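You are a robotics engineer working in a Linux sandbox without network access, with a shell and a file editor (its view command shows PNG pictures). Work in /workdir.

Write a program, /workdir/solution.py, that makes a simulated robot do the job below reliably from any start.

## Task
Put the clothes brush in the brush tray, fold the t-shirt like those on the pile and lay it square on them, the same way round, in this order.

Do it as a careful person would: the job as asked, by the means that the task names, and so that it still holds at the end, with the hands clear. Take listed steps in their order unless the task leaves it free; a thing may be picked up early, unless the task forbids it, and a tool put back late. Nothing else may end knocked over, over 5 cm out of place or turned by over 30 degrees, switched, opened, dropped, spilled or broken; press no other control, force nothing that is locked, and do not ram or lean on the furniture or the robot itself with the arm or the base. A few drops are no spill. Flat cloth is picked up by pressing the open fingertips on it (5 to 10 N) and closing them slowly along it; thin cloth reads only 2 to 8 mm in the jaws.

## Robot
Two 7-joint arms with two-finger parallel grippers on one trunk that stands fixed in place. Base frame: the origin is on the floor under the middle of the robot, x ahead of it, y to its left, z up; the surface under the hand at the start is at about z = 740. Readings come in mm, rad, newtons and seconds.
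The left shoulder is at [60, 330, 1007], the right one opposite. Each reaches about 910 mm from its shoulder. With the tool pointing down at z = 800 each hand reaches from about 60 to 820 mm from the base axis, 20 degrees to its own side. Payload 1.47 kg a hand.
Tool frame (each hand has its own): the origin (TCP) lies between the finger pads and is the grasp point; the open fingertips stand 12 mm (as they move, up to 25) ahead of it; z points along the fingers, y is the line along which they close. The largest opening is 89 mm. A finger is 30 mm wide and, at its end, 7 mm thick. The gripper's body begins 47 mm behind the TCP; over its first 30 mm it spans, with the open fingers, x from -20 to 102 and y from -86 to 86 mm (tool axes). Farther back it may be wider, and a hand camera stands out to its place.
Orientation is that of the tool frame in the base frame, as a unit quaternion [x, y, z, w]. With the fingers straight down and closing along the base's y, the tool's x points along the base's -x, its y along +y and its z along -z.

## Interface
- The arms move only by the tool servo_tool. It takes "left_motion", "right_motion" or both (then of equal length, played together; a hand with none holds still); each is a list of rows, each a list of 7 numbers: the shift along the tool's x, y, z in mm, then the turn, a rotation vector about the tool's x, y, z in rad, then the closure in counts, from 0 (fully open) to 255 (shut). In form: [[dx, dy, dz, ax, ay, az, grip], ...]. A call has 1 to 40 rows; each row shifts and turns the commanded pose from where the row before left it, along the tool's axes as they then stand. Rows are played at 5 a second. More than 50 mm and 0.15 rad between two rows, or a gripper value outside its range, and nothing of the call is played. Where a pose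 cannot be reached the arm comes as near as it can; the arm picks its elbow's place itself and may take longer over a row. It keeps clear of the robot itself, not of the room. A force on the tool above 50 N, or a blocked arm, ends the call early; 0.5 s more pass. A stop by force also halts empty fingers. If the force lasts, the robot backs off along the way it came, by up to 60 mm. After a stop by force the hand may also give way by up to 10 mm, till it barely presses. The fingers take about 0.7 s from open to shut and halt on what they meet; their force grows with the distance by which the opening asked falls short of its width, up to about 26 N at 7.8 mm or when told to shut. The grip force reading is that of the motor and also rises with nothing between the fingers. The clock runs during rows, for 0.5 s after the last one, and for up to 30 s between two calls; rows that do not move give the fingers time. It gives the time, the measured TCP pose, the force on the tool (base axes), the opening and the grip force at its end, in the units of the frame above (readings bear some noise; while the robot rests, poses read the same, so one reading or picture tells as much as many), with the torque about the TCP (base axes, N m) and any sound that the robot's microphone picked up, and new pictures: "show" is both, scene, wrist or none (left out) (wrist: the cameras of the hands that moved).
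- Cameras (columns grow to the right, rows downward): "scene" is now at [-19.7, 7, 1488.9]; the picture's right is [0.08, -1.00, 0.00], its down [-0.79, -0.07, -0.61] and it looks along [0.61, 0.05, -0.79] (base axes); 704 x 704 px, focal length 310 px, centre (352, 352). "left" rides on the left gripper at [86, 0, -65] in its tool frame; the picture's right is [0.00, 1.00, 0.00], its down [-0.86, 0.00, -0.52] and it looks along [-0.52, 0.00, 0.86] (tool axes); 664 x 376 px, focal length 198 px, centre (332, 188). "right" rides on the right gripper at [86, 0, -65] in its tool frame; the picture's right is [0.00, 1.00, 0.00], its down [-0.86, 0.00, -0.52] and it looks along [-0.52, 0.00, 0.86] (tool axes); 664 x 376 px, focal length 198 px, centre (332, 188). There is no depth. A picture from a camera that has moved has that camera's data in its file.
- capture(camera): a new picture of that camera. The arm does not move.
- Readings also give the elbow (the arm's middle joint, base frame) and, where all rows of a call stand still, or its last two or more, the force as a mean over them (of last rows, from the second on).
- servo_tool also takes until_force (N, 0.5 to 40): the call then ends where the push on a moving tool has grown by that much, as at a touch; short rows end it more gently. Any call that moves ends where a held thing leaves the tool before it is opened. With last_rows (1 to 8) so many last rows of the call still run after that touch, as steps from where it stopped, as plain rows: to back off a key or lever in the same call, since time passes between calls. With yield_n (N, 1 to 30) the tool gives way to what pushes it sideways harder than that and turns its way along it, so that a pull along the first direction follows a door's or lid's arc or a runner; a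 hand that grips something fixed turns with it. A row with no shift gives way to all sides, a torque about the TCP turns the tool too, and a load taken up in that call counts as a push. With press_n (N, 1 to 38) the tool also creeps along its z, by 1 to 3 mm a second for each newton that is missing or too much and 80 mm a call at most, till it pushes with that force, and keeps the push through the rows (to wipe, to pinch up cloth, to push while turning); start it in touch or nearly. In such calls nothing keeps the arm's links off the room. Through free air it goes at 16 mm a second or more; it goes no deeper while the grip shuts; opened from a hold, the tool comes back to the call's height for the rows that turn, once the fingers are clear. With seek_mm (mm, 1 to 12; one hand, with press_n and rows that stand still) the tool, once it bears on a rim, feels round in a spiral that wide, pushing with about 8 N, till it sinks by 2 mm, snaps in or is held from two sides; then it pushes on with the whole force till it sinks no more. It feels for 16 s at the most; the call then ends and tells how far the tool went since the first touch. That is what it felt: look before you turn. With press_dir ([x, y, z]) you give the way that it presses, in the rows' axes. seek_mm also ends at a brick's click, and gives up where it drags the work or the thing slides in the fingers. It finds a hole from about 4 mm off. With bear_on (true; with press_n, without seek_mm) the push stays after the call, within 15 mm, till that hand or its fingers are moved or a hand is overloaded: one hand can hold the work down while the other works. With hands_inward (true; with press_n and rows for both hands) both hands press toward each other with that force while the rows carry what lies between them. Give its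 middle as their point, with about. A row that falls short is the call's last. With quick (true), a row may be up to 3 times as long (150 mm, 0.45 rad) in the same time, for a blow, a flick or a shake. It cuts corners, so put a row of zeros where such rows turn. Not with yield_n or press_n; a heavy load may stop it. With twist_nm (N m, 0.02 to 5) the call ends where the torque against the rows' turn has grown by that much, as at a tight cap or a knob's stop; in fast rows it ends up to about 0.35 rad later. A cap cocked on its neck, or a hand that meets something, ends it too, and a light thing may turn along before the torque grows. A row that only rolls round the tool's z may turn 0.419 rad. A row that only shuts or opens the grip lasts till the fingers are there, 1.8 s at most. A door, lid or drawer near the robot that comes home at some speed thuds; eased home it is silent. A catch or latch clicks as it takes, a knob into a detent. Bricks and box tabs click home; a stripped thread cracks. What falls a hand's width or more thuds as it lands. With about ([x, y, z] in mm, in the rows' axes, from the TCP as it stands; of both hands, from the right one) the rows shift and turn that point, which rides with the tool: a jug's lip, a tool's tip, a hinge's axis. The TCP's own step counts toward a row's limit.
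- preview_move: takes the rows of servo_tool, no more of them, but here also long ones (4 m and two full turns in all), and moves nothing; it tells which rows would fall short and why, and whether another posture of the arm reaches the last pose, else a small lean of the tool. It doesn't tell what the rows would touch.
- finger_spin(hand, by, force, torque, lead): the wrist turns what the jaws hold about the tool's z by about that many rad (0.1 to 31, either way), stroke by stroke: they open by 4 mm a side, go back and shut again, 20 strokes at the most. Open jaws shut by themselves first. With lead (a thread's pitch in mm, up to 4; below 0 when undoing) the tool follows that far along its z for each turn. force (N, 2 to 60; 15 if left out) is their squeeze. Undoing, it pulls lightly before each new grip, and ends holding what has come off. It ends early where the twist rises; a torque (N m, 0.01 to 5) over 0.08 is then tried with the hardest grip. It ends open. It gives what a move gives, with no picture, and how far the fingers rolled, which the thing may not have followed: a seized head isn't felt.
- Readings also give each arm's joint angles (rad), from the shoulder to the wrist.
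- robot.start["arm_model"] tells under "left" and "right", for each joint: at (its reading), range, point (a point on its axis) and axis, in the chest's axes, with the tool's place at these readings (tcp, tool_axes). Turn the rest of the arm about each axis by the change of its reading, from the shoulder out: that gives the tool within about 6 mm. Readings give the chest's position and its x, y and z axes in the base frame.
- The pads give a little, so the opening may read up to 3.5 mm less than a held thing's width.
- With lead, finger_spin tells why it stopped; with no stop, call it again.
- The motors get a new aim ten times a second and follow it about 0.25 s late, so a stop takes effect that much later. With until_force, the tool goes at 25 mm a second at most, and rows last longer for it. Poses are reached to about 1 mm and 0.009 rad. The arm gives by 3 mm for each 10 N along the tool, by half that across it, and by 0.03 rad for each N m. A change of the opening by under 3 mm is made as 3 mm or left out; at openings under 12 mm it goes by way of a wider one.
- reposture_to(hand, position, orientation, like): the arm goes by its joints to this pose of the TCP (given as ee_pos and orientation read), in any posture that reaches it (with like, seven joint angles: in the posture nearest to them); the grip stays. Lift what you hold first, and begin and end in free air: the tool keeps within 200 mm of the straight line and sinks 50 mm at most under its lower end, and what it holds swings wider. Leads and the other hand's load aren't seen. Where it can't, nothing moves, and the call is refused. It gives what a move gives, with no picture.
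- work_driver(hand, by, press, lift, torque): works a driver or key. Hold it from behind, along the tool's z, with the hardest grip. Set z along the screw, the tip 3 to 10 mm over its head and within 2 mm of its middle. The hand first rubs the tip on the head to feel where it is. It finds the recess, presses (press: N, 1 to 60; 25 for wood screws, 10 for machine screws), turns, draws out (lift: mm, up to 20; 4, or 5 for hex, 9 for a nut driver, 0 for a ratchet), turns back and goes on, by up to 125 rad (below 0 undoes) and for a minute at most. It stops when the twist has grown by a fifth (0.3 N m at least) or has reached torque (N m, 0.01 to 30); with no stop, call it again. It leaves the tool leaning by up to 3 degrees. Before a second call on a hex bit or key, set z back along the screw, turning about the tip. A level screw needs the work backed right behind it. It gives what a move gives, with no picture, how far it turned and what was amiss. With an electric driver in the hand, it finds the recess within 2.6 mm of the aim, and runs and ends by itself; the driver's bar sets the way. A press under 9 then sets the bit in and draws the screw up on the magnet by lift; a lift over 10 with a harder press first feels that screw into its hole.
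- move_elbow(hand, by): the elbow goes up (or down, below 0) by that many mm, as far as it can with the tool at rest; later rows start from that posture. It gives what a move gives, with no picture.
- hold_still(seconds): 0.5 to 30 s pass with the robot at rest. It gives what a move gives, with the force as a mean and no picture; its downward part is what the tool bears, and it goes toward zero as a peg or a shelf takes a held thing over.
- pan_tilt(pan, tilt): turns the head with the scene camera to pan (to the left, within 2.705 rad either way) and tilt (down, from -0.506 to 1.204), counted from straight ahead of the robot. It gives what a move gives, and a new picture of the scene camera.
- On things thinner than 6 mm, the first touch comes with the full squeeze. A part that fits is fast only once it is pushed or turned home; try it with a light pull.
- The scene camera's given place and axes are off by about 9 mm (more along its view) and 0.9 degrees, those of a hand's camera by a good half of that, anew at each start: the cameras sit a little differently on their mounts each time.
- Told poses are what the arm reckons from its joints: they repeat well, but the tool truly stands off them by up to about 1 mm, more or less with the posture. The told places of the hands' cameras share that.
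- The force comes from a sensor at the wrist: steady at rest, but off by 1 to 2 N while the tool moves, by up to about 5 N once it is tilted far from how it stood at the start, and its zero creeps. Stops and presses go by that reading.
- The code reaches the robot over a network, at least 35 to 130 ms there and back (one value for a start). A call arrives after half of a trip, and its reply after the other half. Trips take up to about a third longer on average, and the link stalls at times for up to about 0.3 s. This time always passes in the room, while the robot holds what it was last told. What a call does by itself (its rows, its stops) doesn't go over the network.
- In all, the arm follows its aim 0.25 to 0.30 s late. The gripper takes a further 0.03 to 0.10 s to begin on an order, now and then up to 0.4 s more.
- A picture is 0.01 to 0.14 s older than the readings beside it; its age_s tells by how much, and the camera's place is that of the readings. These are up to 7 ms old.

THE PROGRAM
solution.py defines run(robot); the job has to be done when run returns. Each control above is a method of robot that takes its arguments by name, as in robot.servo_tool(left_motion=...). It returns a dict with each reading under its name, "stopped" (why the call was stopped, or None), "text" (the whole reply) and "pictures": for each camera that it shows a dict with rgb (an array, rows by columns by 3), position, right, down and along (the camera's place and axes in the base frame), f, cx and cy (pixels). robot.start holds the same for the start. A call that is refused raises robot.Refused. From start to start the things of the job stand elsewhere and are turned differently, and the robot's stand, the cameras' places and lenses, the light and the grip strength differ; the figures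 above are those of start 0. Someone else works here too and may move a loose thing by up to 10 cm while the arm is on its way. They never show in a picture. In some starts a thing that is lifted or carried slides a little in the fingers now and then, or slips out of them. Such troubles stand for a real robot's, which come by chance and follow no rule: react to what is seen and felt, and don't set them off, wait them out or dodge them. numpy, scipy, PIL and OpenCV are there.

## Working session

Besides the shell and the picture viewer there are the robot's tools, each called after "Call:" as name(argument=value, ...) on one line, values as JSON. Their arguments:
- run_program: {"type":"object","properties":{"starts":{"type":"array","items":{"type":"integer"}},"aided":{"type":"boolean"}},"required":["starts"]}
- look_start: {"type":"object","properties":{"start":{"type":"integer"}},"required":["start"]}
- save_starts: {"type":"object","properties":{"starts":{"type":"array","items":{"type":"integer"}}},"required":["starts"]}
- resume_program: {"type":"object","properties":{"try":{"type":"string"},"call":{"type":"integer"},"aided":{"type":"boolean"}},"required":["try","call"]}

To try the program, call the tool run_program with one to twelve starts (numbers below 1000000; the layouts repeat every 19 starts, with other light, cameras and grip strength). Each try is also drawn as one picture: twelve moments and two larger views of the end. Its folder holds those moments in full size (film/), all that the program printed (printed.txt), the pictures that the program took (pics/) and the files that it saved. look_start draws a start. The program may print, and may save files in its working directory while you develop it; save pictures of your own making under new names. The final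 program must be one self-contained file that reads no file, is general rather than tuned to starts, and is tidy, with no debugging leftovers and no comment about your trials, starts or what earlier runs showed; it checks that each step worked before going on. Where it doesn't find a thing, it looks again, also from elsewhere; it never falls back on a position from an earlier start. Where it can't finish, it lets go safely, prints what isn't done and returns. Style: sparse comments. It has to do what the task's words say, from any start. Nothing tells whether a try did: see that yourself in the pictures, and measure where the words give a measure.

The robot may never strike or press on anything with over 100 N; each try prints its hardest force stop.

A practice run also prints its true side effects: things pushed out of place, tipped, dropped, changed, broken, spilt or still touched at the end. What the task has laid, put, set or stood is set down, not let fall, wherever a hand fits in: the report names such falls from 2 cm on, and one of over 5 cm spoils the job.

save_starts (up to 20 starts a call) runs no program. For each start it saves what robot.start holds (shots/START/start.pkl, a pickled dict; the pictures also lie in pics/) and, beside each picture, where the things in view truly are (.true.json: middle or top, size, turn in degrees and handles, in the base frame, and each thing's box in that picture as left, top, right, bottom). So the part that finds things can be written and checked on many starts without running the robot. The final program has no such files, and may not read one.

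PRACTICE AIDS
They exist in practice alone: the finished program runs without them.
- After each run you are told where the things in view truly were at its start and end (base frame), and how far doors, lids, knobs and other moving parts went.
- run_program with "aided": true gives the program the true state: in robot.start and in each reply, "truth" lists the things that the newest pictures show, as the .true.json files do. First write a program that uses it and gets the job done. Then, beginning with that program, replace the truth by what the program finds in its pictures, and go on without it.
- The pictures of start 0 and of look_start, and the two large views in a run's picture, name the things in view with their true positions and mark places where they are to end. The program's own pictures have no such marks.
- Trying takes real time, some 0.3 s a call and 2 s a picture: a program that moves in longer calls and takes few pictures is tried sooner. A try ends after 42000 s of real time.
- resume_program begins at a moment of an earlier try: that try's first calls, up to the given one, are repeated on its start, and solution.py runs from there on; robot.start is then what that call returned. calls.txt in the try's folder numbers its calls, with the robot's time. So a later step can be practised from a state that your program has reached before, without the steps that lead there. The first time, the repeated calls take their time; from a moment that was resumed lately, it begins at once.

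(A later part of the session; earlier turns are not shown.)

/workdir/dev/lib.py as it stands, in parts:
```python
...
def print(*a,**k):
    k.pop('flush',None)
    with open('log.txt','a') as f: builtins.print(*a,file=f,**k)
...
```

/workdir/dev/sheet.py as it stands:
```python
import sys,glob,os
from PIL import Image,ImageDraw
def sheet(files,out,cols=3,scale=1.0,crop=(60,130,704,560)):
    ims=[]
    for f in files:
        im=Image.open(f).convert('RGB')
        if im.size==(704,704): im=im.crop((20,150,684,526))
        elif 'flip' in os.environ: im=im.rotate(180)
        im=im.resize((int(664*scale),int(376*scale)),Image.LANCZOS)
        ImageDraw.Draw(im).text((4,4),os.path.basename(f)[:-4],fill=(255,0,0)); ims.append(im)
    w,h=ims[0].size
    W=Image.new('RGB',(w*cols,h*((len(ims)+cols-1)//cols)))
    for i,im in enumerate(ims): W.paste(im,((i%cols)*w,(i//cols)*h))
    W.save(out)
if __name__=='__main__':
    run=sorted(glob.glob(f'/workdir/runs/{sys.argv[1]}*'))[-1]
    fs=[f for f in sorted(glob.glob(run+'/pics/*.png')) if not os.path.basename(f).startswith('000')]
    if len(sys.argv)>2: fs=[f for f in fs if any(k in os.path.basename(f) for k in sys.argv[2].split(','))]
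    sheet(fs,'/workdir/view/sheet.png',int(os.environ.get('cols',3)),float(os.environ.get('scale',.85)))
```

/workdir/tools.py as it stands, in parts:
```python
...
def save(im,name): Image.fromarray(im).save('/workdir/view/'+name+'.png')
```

View /workdir/view/sheet.png

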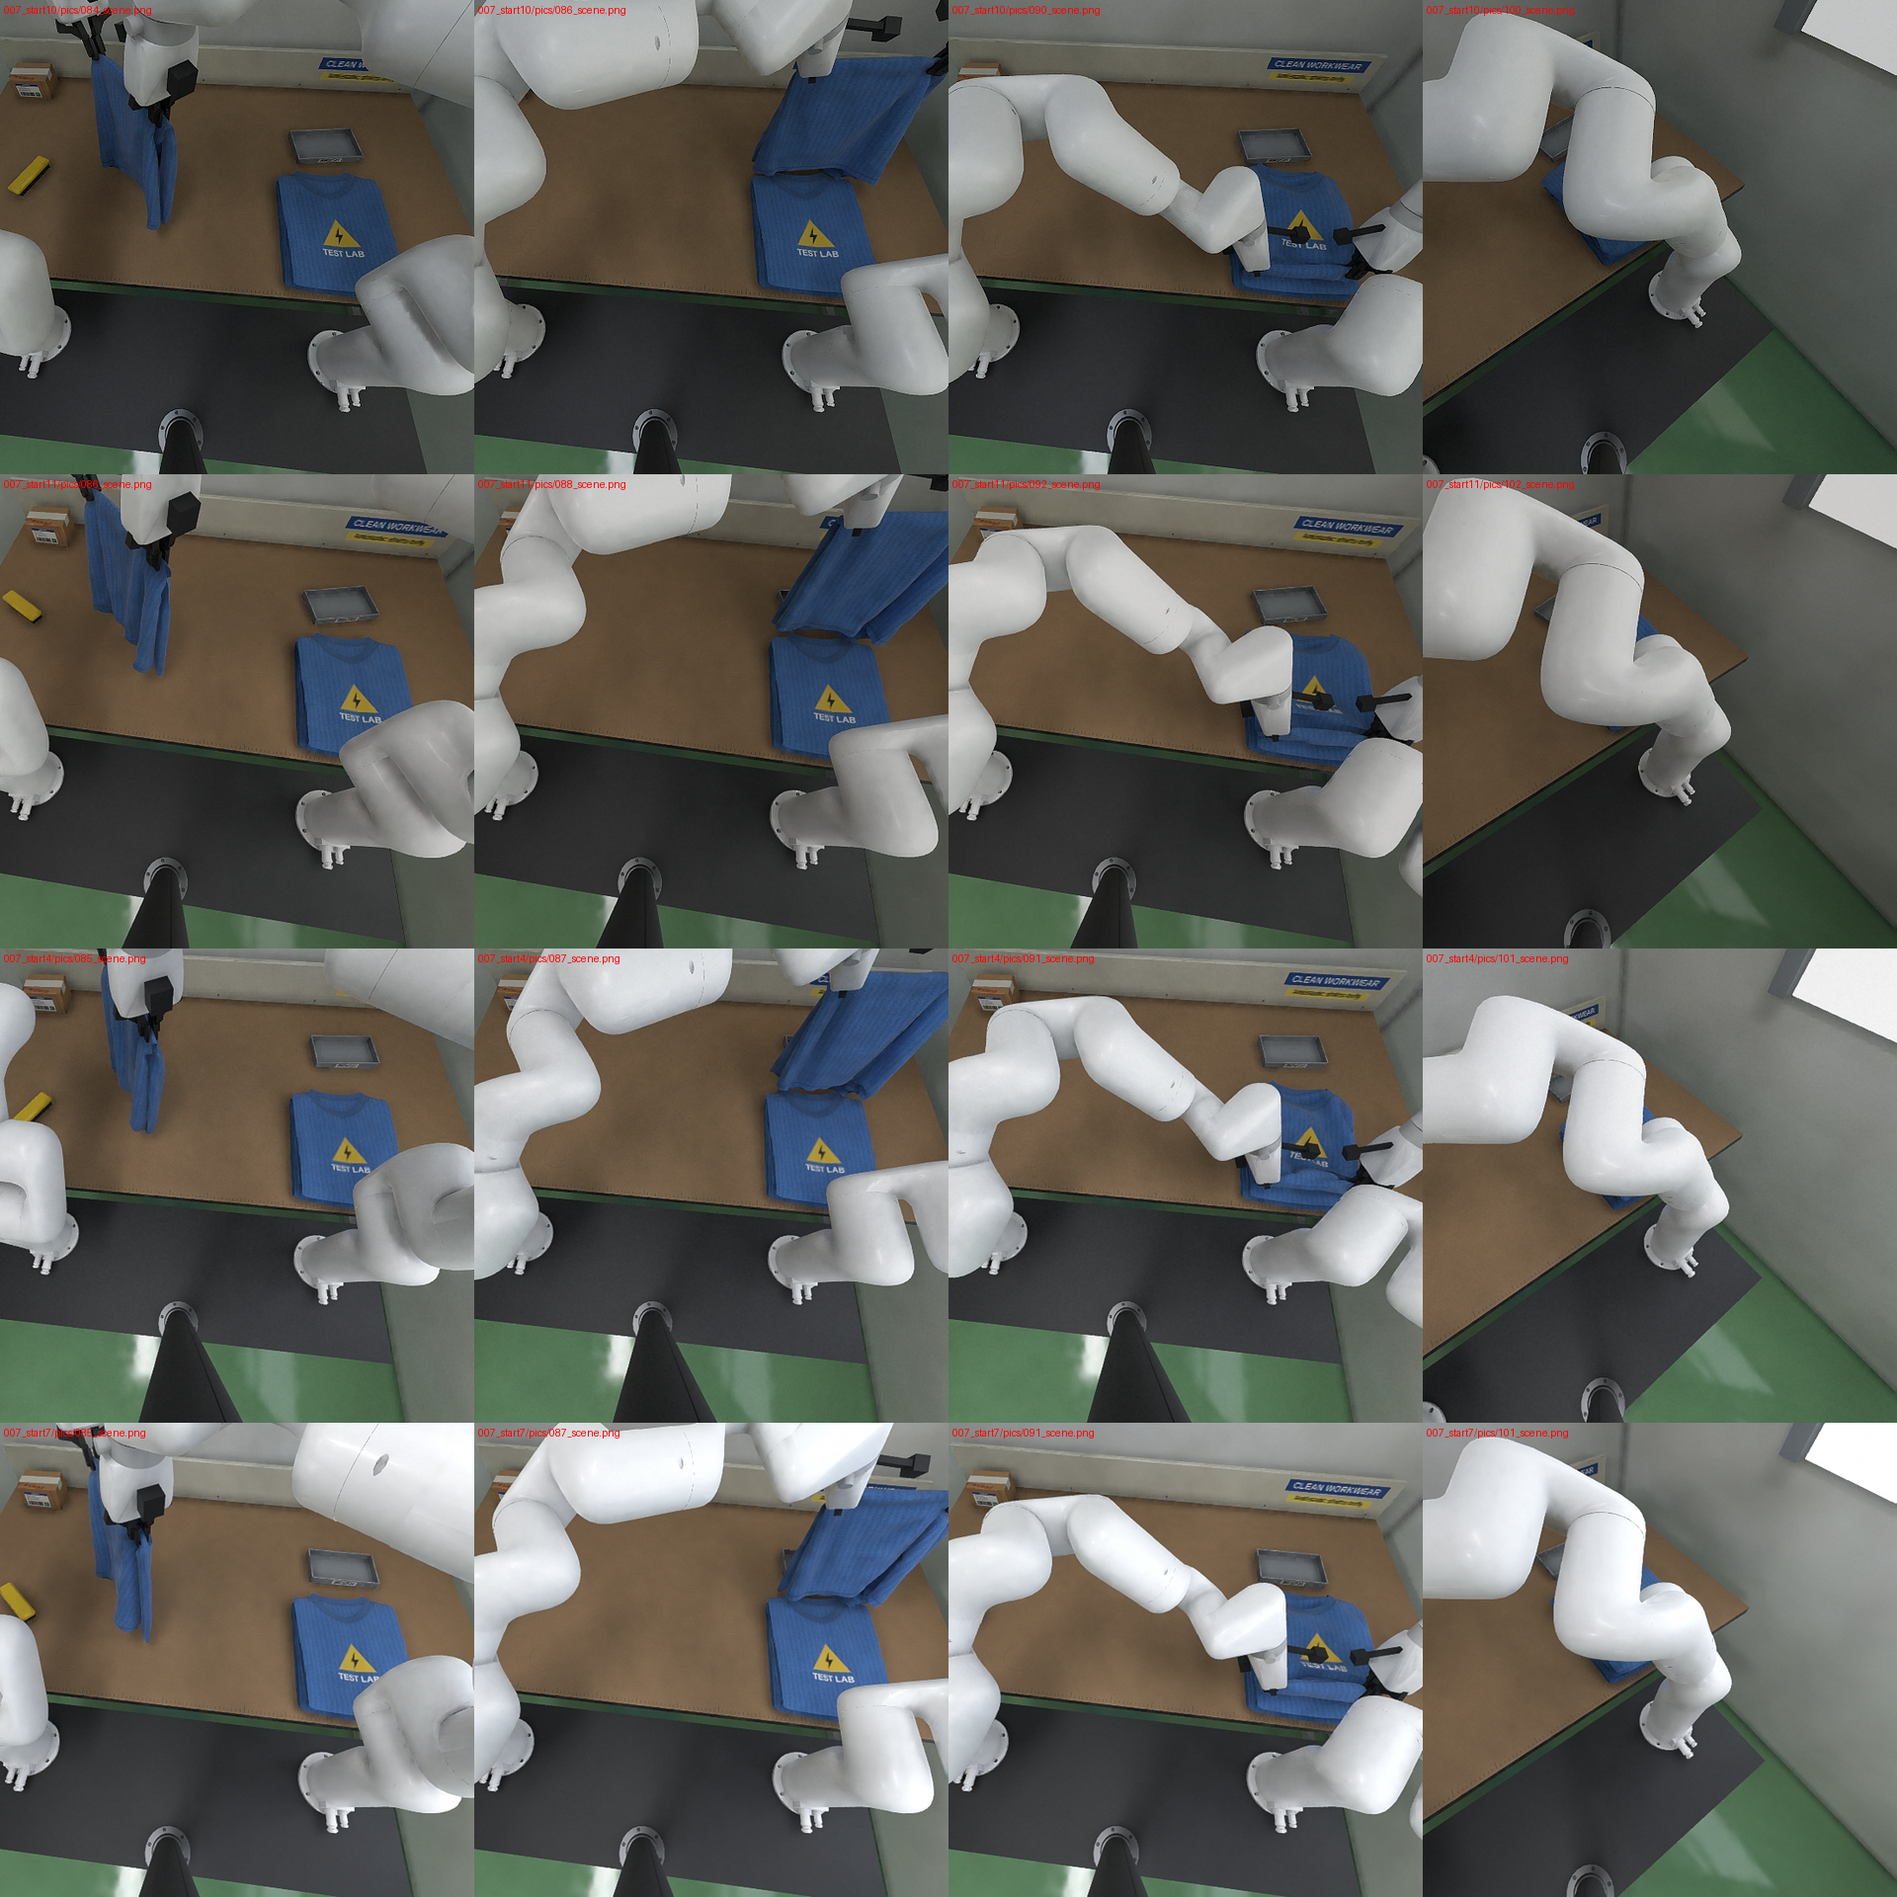

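View /workdir/runs/007_start10/film.png

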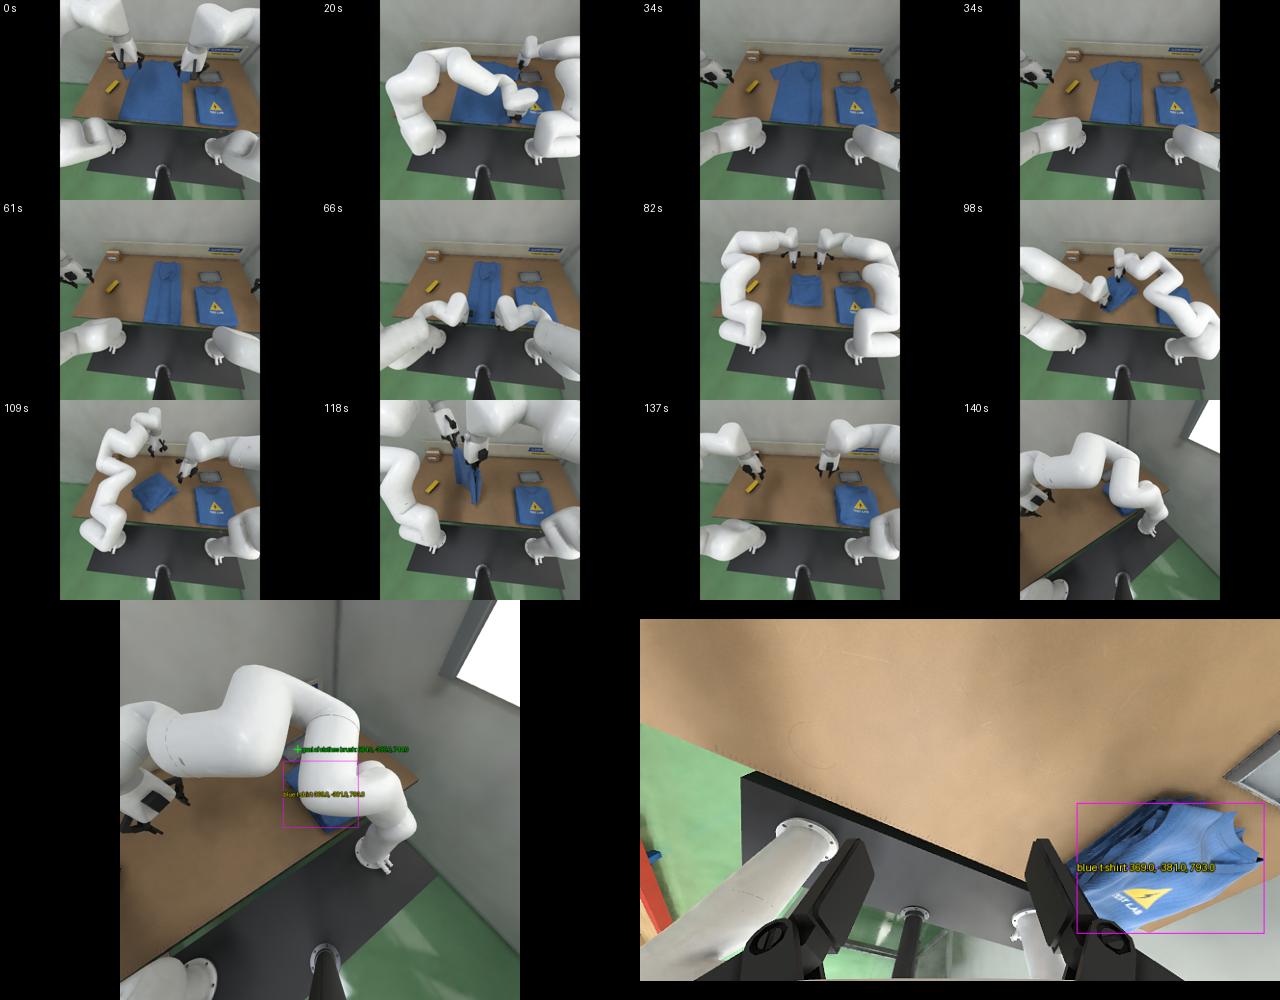

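```bash
cd /workdir; ls runs/007_start10/film; python - <<'E'
import sys,glob
from PIL import Image,ImageDraw
W=Image.new('RGB',(4*450,2*450))
for k,s in enumerate((10,11,4,7,8,13,3,18)):
    fs=sorted(glob.glob(f'runs/007_start{s}/film/*.png'))
    f=fs[10]
    im=Image.open(f).convert('RGB'); print(f,im.size)
    im=im.crop((420,240,650,470)).resize((450,450),Image.LANCZOS).point(lambda v:min(255,v*1.4))
    ImageDraw.Draw(im).text((4,4),f[5:],fill=(255,0,0)); W.paste(im,((k%4)*450,(k//4)*450))
W.save('view/sheet.png')
E
grep -E "TRUTH" runs/007_start10/log.txt | cut -c1-600; grep -A2 -E "shut|lay|carry" runs/007_start10/log.txt | tail -40
```

```text
00_0s.png
01_20s.png
02_34s.png
03_34s.png
04_61s.png
05_66s.png
06_82s.png
07_98s.png
08_109s.png
09_118s.png
10_137s.png
11_140s.png
runs/007_start10/film/10_137s.png (640, 400)
runs/007_start11/film/10_143s.png (640, 400)
runs/007_start4/film/10_136s.png (640, 400)
runs/007_start7/film/10_139s.png (640, 400)
runs/007_start8/film/10_137s.png (640, 400)
runs/007_start13/film/10_138s.png (640, 400)
runs/007_start3/film/10_139s.png (640, 400)
runs/007_start18/film/10_135s.png (640, 400)
    TRUTH {'centre': [564.0, 117.0, 742.0], 'corners': [[202.0, -108.0, 744.0], [756.0, -228.0, 744.0], [735.0, 490.0, 742.0], [195.0, 362.0, 742.0]], 'top_z': 761.0, 'own_corners': [[202.0, -108.0, 744.0], [195.0, 362.0, 742.0], [744.0, 480.0, 741.0], [751.0, -231.0, 755.0]], 'lies_open': 1.0, 'neck': [877.0, 118.0, 742.0]}
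    TRUTH {'centre': [564.0, 117.0, 742.0], 'corners': [[202.0, -108.0, 744.0], [756.0, -228.0, 744.0], [735.0, 490.0, 742.0], [195.0, 362.0, 742.0]], 'top_z': 761.0, 'own_corners': [[202.0, -108.0, 744.0], [195.0, 362.0, 742.0], [744.0, 480.0, 741.0], [751.0, -231.0, 755.0]], 'lies_open': 1.0, 'neck': [877.0, 118.0, 742.0]}
    TRUTH {'centre': [559.0, 29.0, 749.0], 'corners': [[200.0, -181.0, 809.0], [750.0, -306.0, 819.0], [730.0, 399.0, 742.0], [191.0, 275.0, 742.0]], 'top_z': 822.0, 'own_corners': [[200.0, -181.0, 809.0], [191.0, 275.0, 742.0], [739.0, 390.0, 741.0], [750.0, -306.0, 819.0]], 'lies_open': 1.0, 'neck': [870.0, 28.0, 742.0]}
    TRUTH {'centre': [559.0, 68.0, 744.0], 'corners': [[195.0, -119.0, 754.0], [854.0, -119.0, 749.0], [730.0, 399.0, 742.0], [191.0, 274.0, 742.0]], 'top_z': 785.0, 'own_corners': [[199.0, -69.0, 756.0], [191.0, 274.0, 742.0], [739.0, 390.0, 741.0], [746.0, 60.0, 785.0]], 'lies_open': 0.81, 'neck': [870.0, 28.0, 742.0]}
    TRUTH {'centre': [559.0, 68.0, 744.0], 'corners': [[195.0, -119.0, 754.0], [854.0, -119.0, 749.0], [730.0, 399.0, 742.0], [191.0, 274.0, 742.0]], 'top_z': 785.0, 'own_corners': [[199.0, -69.0, 756.0], [191.0, 274.0, 742.0], [739.0, 390.0, 741.0], [746.0, 60.0, 785.0]], 'lies_open': 0.81, 'neck': [870.0, 28.0, 742.0]}
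    TRUTH {'centre': [559.0, 68.0, 744.0], 'corners': [[195.0, -121.0, 753.0], [854.0, -119.0, 750.0], [730.0, 399.0, 742.0], [191.0, 274.0, 742.0]], 'top_z': 771.0, 'own_corners': [[201.0, -35.0, 760.0], [191.0, 274.0, 742.0], [739.0, 390.0, 741.0], [740.0, 83.0, 756.0]], 'lies_open': 0.81, 'neck': [870.0, 28.0, 742.0]}
    TRUTH {'name': 'blue t-shirt', 'centre': [559.0, 68.0, 744.0], 'corners': [[195.0, -121.0, 753.0], [854.0, -119.0, 750.0], [730.0, 399.0, 742.0], [191.0, 274.0, 742.0]], 'top_z': 771.0, 'own_corners': [[201.0, -35.0, 760.0], [191.0, 274.0, 742.0], [739.0, 390.0, 741.0], [740.0, 83.0, 756.0]], 'lies_open': 0.81, 'neck': [870.0, 28.0, 742.0]}
    TRUTH {'centre': [558.0, 72.0, 744.0], 'corners': [[191.0, -112.0, 753.0], [852.0, -117.0, 750.0], [754.0, 368.0, 743.0], [198.0, 263.0, 750.0]], 'top_z': 771.0, 'own_corners': [[199.0, -27.0, 759.0], [198.0, 263.0, 750.0], [743.0, 372.0, 741.0], [738.0, 86.0, 756.0]], 'lies_open': 0.79, 'neck': [868.0, 30.0, 742.0]}
    TRUTH {'centre': [558.0, 72.0, 744.0], 'corners': [[191.0, -112.0, 753.0], [852.0, -117.0, 750.0], [754.0, 368.0, 743.0], [198.0, 263.0, 750.0]], 'top_z': 771.0, 'own_corners': [[199.0, -27.0, 759.0], [198.0, 263.0, 750.0], [743.0, 372.0, 741.0], [738.0, 86.0, 756.0]], 'lies_open': 0.79, 'neck': [868.0, 30.0, 742.0]}
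    TRUTH {'centre': [558.0, 28.0, 747.0], 'corners': [[191.0, -112.0, 753.0], [852.0, -117.0, 749.0], [858.0, 165.0, 750.0], [192.0, 171.0, 742.0]], 'top_z': 780.0, 'own_corners': [[199.0, -27.0, 759.0], [197.0, 121.0, 759.0], [749.0, -7.0, 752.0], [740.0, 83.0, 753.0]], 'lies_open': 0.56, 'neck': [868.0, 30.0, 742.0]}
    TRUTH {'centre': [558.0, 28.0, 747.0], 'corners': [[191.0, -112.0, 753.0], [852.0, -117.0, 749.0], [858.0, 165.0, 750.0], [192.0, 171.0, 742.0]], 'top_z': 779.0, 'own_corners': [[199.0, -27.0, 759.0], [197.0, 121.0, 759.0], [749.0, -7.0, 752.0], [740.0, 83.0, 753.0]], 'lies_open': 0.56, 'neck': [868.0, 30.0, 742.0]}
    TRUTH {'centre': [557.0, 25.0, 746.0], 'corners': [[191.0, -112.0, 753.0], [850.0, -120.0, 749.0], [861.0, 152.0, 743.0], [193.0, 172.0, 742.0]], 'top_z': 776.0, 'own_corners': [[199.0, -27.0, 760.0], [194.0, 74.0, 758.0], [729.0, -33.0, 764.0], [737.0, 80.0, 753.0]], 'lies_open': 0.56, 'neck': [867.0, 27.0, 742.0]}
    TRUTH {'name': 'blue t-shirt', 'centre': [557.0, 25.0, 746.0], 'corners': [[191.0, -112.0, 753.0], [850.0, -120.0, 749.0], [861.0, 152.0, 743.0], [193.0, 172.0, 742.0]], 'top_z': 776.0, 'own_corners': [[199.0, -27.0, 760.0], [194.0, 74.0, 758.0], [729.0, -33.0, 764.0], [737.0, 80.0, 753.0]], 'lies_open': 0.56, 'neck': [867.0, 27.0, 742.0]}
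    TRUTH {'centre': [555.0, 25.0, 747.0], 'corners': [[210.0, -101.0, 759.0], [848.0, -121.0, 749.0], [861.0, 152.0, 744.0], [219.0, 170.0, 741.0]], 'top_z': 782.0, 'own_corners': [[211.0, -38.0, 775.0], [224.0, 112.0, 782.0], [727.0, -33.0, 764.0], [735.0, 80.0, 752.0]], 'lies_open': 0.55, 'neck': [866.0, 26.0, 742.0]}
    TRUTH {'centre': [555.0, 25.0, 747.0], 'corners': [[210.0, -101.0, 759.0], [848.0, -121.0, 749.0], [861.0, 152.0, 744.0], [219.0, 170.0, 741.0]], 'top_z': 782.0, 'own_corners': [[211.0, -38.0, 775.0], [224.0, 112.0, 782.0], [727.0, -33.0, 764.0], [735.0, 80.0, 752.0]], 'lies_open': 0.55, 'neck': [866.0, 26.0, 742.0]}
    TRUTH {'centre': [409.0, 21.0, 834.0], 'corners': [[227.0, -102.0, 1098.0], [659.0, -120.0, 749.0], [666.0, 152.0, 744.0], [222.0, 158.0, 1104.0]], 'top_z': 1124.0, 'own_corners': [[250.0, -29.0, 1118.0], [251.0, 102.0, 1124.0], [535.0, -36.0, 764.0], [541.0, 78.0, 752.0]], 'lies_open': 0.39, 'neck': [673.0, 27.0, 742.0]}
    TRUTH {'name': 'blue t-shirt', 'centre': [409.0, 21.0, 834.0], 'corners': [[227.0, -102.0, 1098.0], [659.0, -120.0, 749.0], [666.0, 152.0, 744.0], [222.0, 158.0, 1104.0]], 'top_z': 1124.0, 'own_corners': [[251.0, -30.0, 1118.0], [251.0, 102.0, 1124.0], [535.0, -36.0, 764.0], [541.0, 78.0, 752.0]], 'lies_open': 0.39, 'neck': [673.0, 27.0, 742.0]}
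    TRUTH {'centre': [497.0, 18.0, 752.0], 'corners': [[348.0, -127.0, 759.0], [659.0, -120.0, 747.0], [666.0, 152.0, 743.0], [352.0, 157.0, 760.0]], 'top_z': 794.0, 'own_corners': [[649.0, -41.0, 783.0], [662.0, 98.0, 779.0], [542.0, -34.0, 757.0], [543.0, 78.0, 749.0]], 'lies_open': 0.28, 'neck': [674.0, 28.0, 742.0]}
    TRUTH {'centre': [497.0, 18.0, 752.0], 'corners': [[348.0, -127.0, 759.0], [659.0, -120.0, 747.0], [666.0, 152.0, 743.0], [352.0, 157.0, 760.0]], 'top_z': 794.0, 'own_corners': [[649.0, -41.0, 783.0], [662.0, 98.0, 779.0], [542.0, -34.0, 757.0], [543.0, 78.0, 749.0]], 'lies_open': 0.28, 'neck': [674.0, 28.0, 742.0]}
    TRUTH {'name': 'blue t-shirt', 'centre': [498.0, 18.0, 752.0], 'corners': [[347.0, -127.0, 759.0], [657.0, -122.0, 747.0], [654.0, 167.0, 768.0], [352.0, 157.0, 760.0]], 'top_z': 788.0, 'own_corners': [[664.0, -33.0, 747.0], [673.0, 96.0, 749.0], [541.0, -34.0, 757.0], [543.0, 78.0, 749.0]], 'lies_open': 0.28, 'neck': [673.0, 27.0, 742.0]}
    TRUTH {'centre': [498.0, 18.0, 751.0], 'corners': [[345.0, -126.0, 753.0], [657.0, -122.0, 747.0], [660.0, 159.0, 758.0], [352.0, 157.0, 760.0]], 'top_z': 788.0, 'own_corners': [[664.0, -33.0, 747.0], [674.0, 93.0, 746.0], [541.0, -34.0, 757.0], [543.0, 78.0, 748.0]], 'lies_open': 0.28, 'neck': [673.0, 27.0, 742.0]}
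    TRUTH {'centre': [498.0, 18.0, 751.0], 'corners': [[345.0, -126.0, 753.0], [657.0, -122.0, 747.0], [660.0, 159.0, 758.0], [352.0, 157.0, 760.0]], 'top_z': 788.0, 'own_corners': [[664.0, -33.0, 747.0], [674.0, 93.0, 746.0], [541.0, -34.0, 757.0], [543.0, 78.0, 748.0]], 'lies_open': 0.28, 'neck': [673.0, 27.0, 742.0]}
    TRUTH {'centre': [484.0, 110.0, 751.0], 'corners': [[481.0, -91.0, 758.0], [696.0, 96.0, 752.0], [477.0, 322.0, 747.0], [271.0, 140.0, 744.0]], 'top_z': 787.0, 'own_corners': [[408.0, 266.0, 747.0], [309.0, 185.0, 746.0], [492.0, 177.0, 757.0], [409.0, 101.0, 748.0]], 'lies_open': 0.29, 'neck': [358.0, 231.0, 742.0]}
    TRUTH {'centre': [484.0, 110.0, 751.0], 'corners': [[481.0, -90.0, 758.0], [696.0, 96.0, 752.0], [477.0, 322.0, 747.0], [271.0, 140.0, 744.0]], 'top_z': 787.0, 'own_corners': [[408.0, 266.0, 747.0], [309.0, 185.0, 746.0], [492.0, 177.0, 757.0], [409.0, 101.0, 748.0]], 'lies_open': 0.28, 'neck': [358.0, 231.0, 742.0]}
    TRUTH {'name': 'blue t-shirt', 'centre': [484.0, 110.0, 751.0], 'corners': [[481.0, -91.0, 758.0], [696.0, 96.0, 753.0], [477.0, 322.0, 747.0], [270.0, 121.0, 768.0]], 'top_z': 787.0, 'own_corners': [[408.0, 267.0, 747.0], [308.0, 187.0, 747.0], [492.0, 177.0, 757.0], [409.0, 101.0, 748.0]], 'lies_open': 0.29, 'neck': [358.0, 232.0, 742.0]}
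    TRUTH {'centre': [484.0, 111.0, 751.0], 'corners': [[458.0, -71.0, 743.0], [672.0, 119.0, 741.0], [480.0, 320.0, 747.0], [272.0, 118.0, 768.0]], 'top_z': 783.0, 'own_corners': [[412.0, 266.0, 747.0], [312.0, 185.0, 748.0], [494.0, 175.0, 757.0], [411.0, 100.0, 748.0]], 'lies_open': 0.26, 'neck': [361.0, 230.0, 742.0]}
    TRUTH {'centre': [484.0, 111.0, 751.0], 'corners': [[458.0, -71.0, 743.0], [672.0, 119.0, 741.0], [480.0, 320.0, 747.0], [272.0, 118.0, 768.0]], 'top_z': 783.0, 'own_corners': [[412.0, 266.0, 747.0], [312.0, 185.0, 748.0], [494.0, 175.0, 757.0], [411.0, 100.0, 748.0]], 'lies_open': 0.26, 'neck': [361.0, 230.0, 742.0]}
    TRUTH {'name': 'blue t-shirt', 'centre': [453.0, 143.0, 958.0], 'corners': [[357.0, 45.0, 1028.0], [567.0, 214.0, 994.0], [507.0, 270.0, 840.0], [298.0, 101.0, 836.0]], 'top_z': 1128.0, 'own_corners': [[515.0, 216.0, 796.0], [370.0, 99.0, 804.0], [452.0, 168.0, 892.0], [435.0, 93.0, 884.0]], 'lies_open': 0.07, 'neck': [452.0, 109.0, 769.0]}
    TRUTH {'name': 'blue t-shirt', 'centre': [555.0, -375.0, 958.0], 'corners': [[566.0, -515.0, 1033.0], [599.0, -240.0, 785.0], [520.0, -236.0, 817.0], [481.0, -522.0, 839.0]], 'top_z': 1132.0, 'own_corners': [[546.0, -259.0, 791.0], [537.0, -471.0, 806.0], [531.0, -376.0, 892.0], [583.0, -375.0, 852.0]], 'lies_open': 0.07, 'neck': [577.0, -400.0, 777.0]}
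    TRUTH {'centre': [555.0, -376.0, 958.0], 'corners': [[567.0, -515.0, 1033.0], [598.0, -240.0, 785.0], [526.0, -230.0, 801.0], [483.0, -523.0, 839.0]], 'top_z': 1132.0, 'own_corners': [[546.0, -259.0, 791.0], [538.0, -472.0, 806.0], [532.0, -376.0, 892.0], [583.0, -375.0, 852.0]], 'lies_open': 0.08, 'neck': [577.0, -400.0, 777.0]}
    TRUTH {'centre': [555.0, -376.0, 958.0], 'corners': [[567.0, -515.0, 1033.0], [598.0, -240.0, 785.0], [530.0, -226.0, 814.0], [482.0, -523.0, 839.0]], 'top_z': 1132.0, 'own_corners': [[545.0, -259.0, 791.0], [539.0, -473.0, 806.0], [533.0, -376.0, 892.0], [584.0, -375.0, 852.0]], 'lies_open': 0.08, 'neck': [577.0, -400.0, 777.0]}
    TRUTH {'name': 'blue t-shirt', 'centre': [375.0, -379.0, 795.0], 'corners': [[253.0, -517.0, 795.0], [528.0, -524.0, 789.0], [538.0, -224.0, 784.0], [235.0, -242.0, 790.0]], 'top_z': 827.0, 'own_corners': [[513.0, -254.0, 784.0], [489.0, -472.0, 790.0], [431.0, -374.0, 790.0], [480.0, -384.0, 793.0]], 'lies_open': 0.28, 'neck': [555.0, -408.0, 781.0]}
    TRUTH {'centre': [375.0, -379.0, 795.0], 'corners': [[253.0, -517.0, 795.0], [528.0, -524.0, 789.0], [538.0, -224.0, 784.0], [235.0, -242.0, 790.0]], 'top_z': 827.0, 'own_corners': [[513.0, -254.0, 784.0], [489.0, -472.0, 790.0], [431.0, -374.0, 790.0], [480.0, -384.0, 793.0]], 'lies_open': 0.28, 'neck': [555.0, -408.0, 781.0]}
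    TRUTH {'centre': [375.0, -379.0, 795.0], 'corners': [[253.0, -517.0, 795.0], [529.0, -524.0, 789.0], [538.0, -224.0, 784.0], [235.0, -242.0, 790.0]], 'top_z': 827.0, 'own_corners': [[513.0, -254.0, 784.0], [489.0, -472.0, 790.0], [431.0, -374.0, 790.0], [480.0, -384.0, 793.0]], 'lies_open': 0.28, 'neck': [555.0, -408.0, 781.0]}
    TRUTH {'name': 'blue t-shirt', 'centre': [369.0, -381.0, 793.0], 'corners': [[519.0, -527.0, 785.0], [530.0, -220.0, 783.0], [215.0, -245.0, 788.0], [212.0, -517.0, 797.0]], 'top_z': 823.0, 'own_corners': [[512.0, -255.0, 785.0], [484.0, -474.0, 788.0], [428.0, -376.0, 790.0], [478.0, -385.0, 795.0]], 'lies_open': 0.31, 'neck': [547.0, -416.0, 781.0]}
[142s clk 17.8] shut stop=None 
    left p=[234.0, -100.9, 767.0] F=[-0.3, -1.3, 6.9] w=4.4 g=16.6 
    right p=[719.0, -207.3, 769.2] F=[-1.3, -0.6, 7.5] w=4.0 g=8.3
--
[626s clk 46.9] shut stop=None 
    left p=[719.3, 352.2, 768.9] F=[0.3, 0.7, 5.0] w=4.4 g=27.8 
    right p=[233.3, 247.0, 767.0] F=[0.5, 1.3, 5.6] w=4.8 g=17.5
--
[1077s clk 70.6] shut stop=None 
    left p=[224.2, 139.5, 768.6] F=[-1.3, -0.6, 6.1] w=4.8 g=7.6 
    right p=[224.7, -79.5, 768.9] F=[-0.4, 1.0, 4.8] w=4.4 g=27.8
--
[2403s clk 114.8] shut stop=None 
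    left p=[654.7, 106.4, 776.0] F=[1.0, -1.2, 6.4] w=6.4 g=14.8 
    right p=[484.3, -40.6, 775.2] F=[1.5, -0.3, 6.8] w=7.2 g=23.8
--
[2809s clk 123.3] carry stop=None 
    left p=[538.4, -248.8, 1123.0] F=[0.4, -1.8, -0.6] w=4.8 g=28.4 
    right p=[547.6, -479.7, 1128.4] F=[0.0, 0.5, -0.8] w=6.8 g=23.1
--
[3006s clk 126.9] lay stop=None 
    left p=[247.1, -257.5, 826.2] F=[1.2, -0.7, 3.2] w=4.8 g=27.7 
    right p=[256.5, -483.8, 820.6] F=[1.9, -0.3, 3.4] w=6.8 g=22.9
```

View /workdir/view/sheet.png

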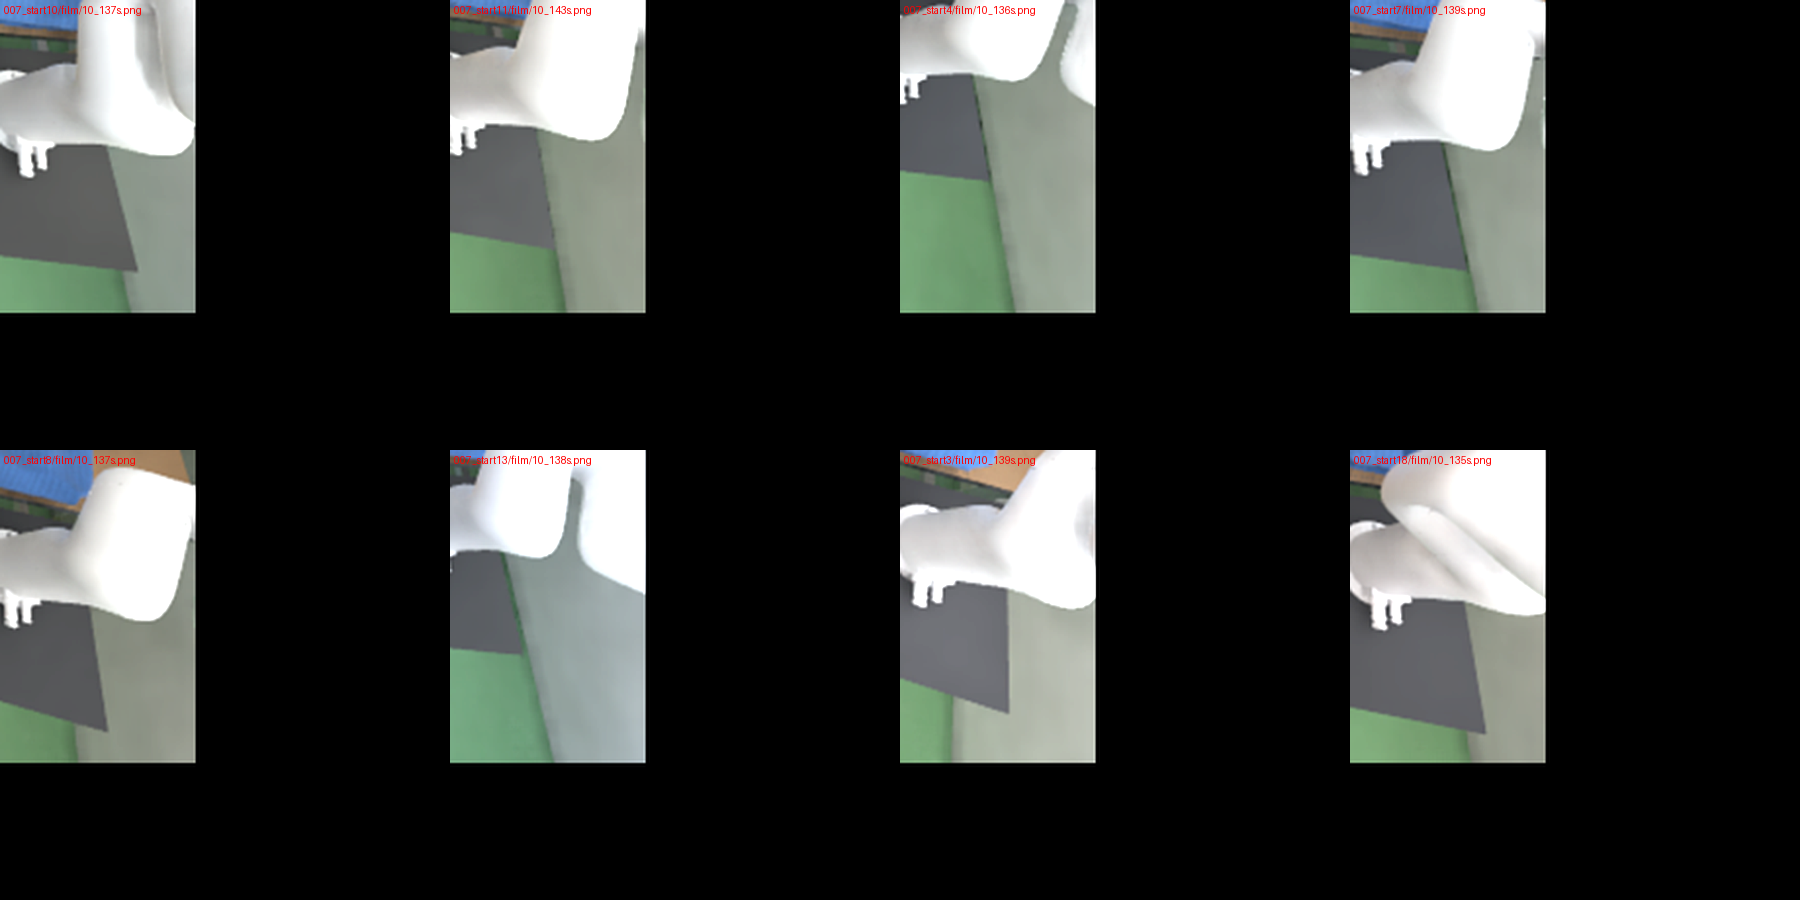

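```bash
cd /workdir; python - <<'E'
import sys,glob
from PIL import Image,ImageDraw
W=Image.new('RGB',(4*450,2*450))
for k,s in enumerate((10,11,4,7,8,13,3,18)):
    fs=sorted(glob.glob(f'runs/007_start{s}/film/*.png'))
    f=fs[10]
    im=Image.open(f).convert('RGB')
    im=im.crop((360,135,490,265)).resize((450,450),Image.LANCZOS).point(lambda v:min(255,v*1.4))
    ImageDraw.Draw(im).text((4,4),f[5:],fill=(255,0,0)); W.paste(im,((k%4)*450,(k//4)*450))
W.save('view/sheet.png')
import sys; sys.path.insert(0,'dev')
from sheet import sheet
fs=sorted(glob.glob('runs/007_start10/pics/*.png')); fs=[f for f in fs if 'scene' not in f and f.split('/')[-1][:3]>'045']
print(fs)
sheet(fs,'view/sheet2.png',3,.9)
E
```

```text
['runs/007_start10/pics/048_left.png', 'runs/007_start10/pics/049_right.png', 'runs/007_start10/pics/052_left.png', 'runs/007_start10/pics/055_left.png', 'runs/007_start10/pics/056_right.png', 'runs/007_start10/pics/065_left.png', 'runs/007_start10/pics/066_right.png', 'runs/007_start10/pics/069_left.png', 'runs/007_start10/pics/070_right.png', 'runs/007_start10/pics/080_left.png', 'runs/007_start10/pics/081_right.png', 'runs/007_start10/pics/087_left.png', 'runs/007_start10/pics/088_right.png', 'runs/007_start10/pics/091_left.png', 'runs/007_start10/pics/092_right.png']
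```

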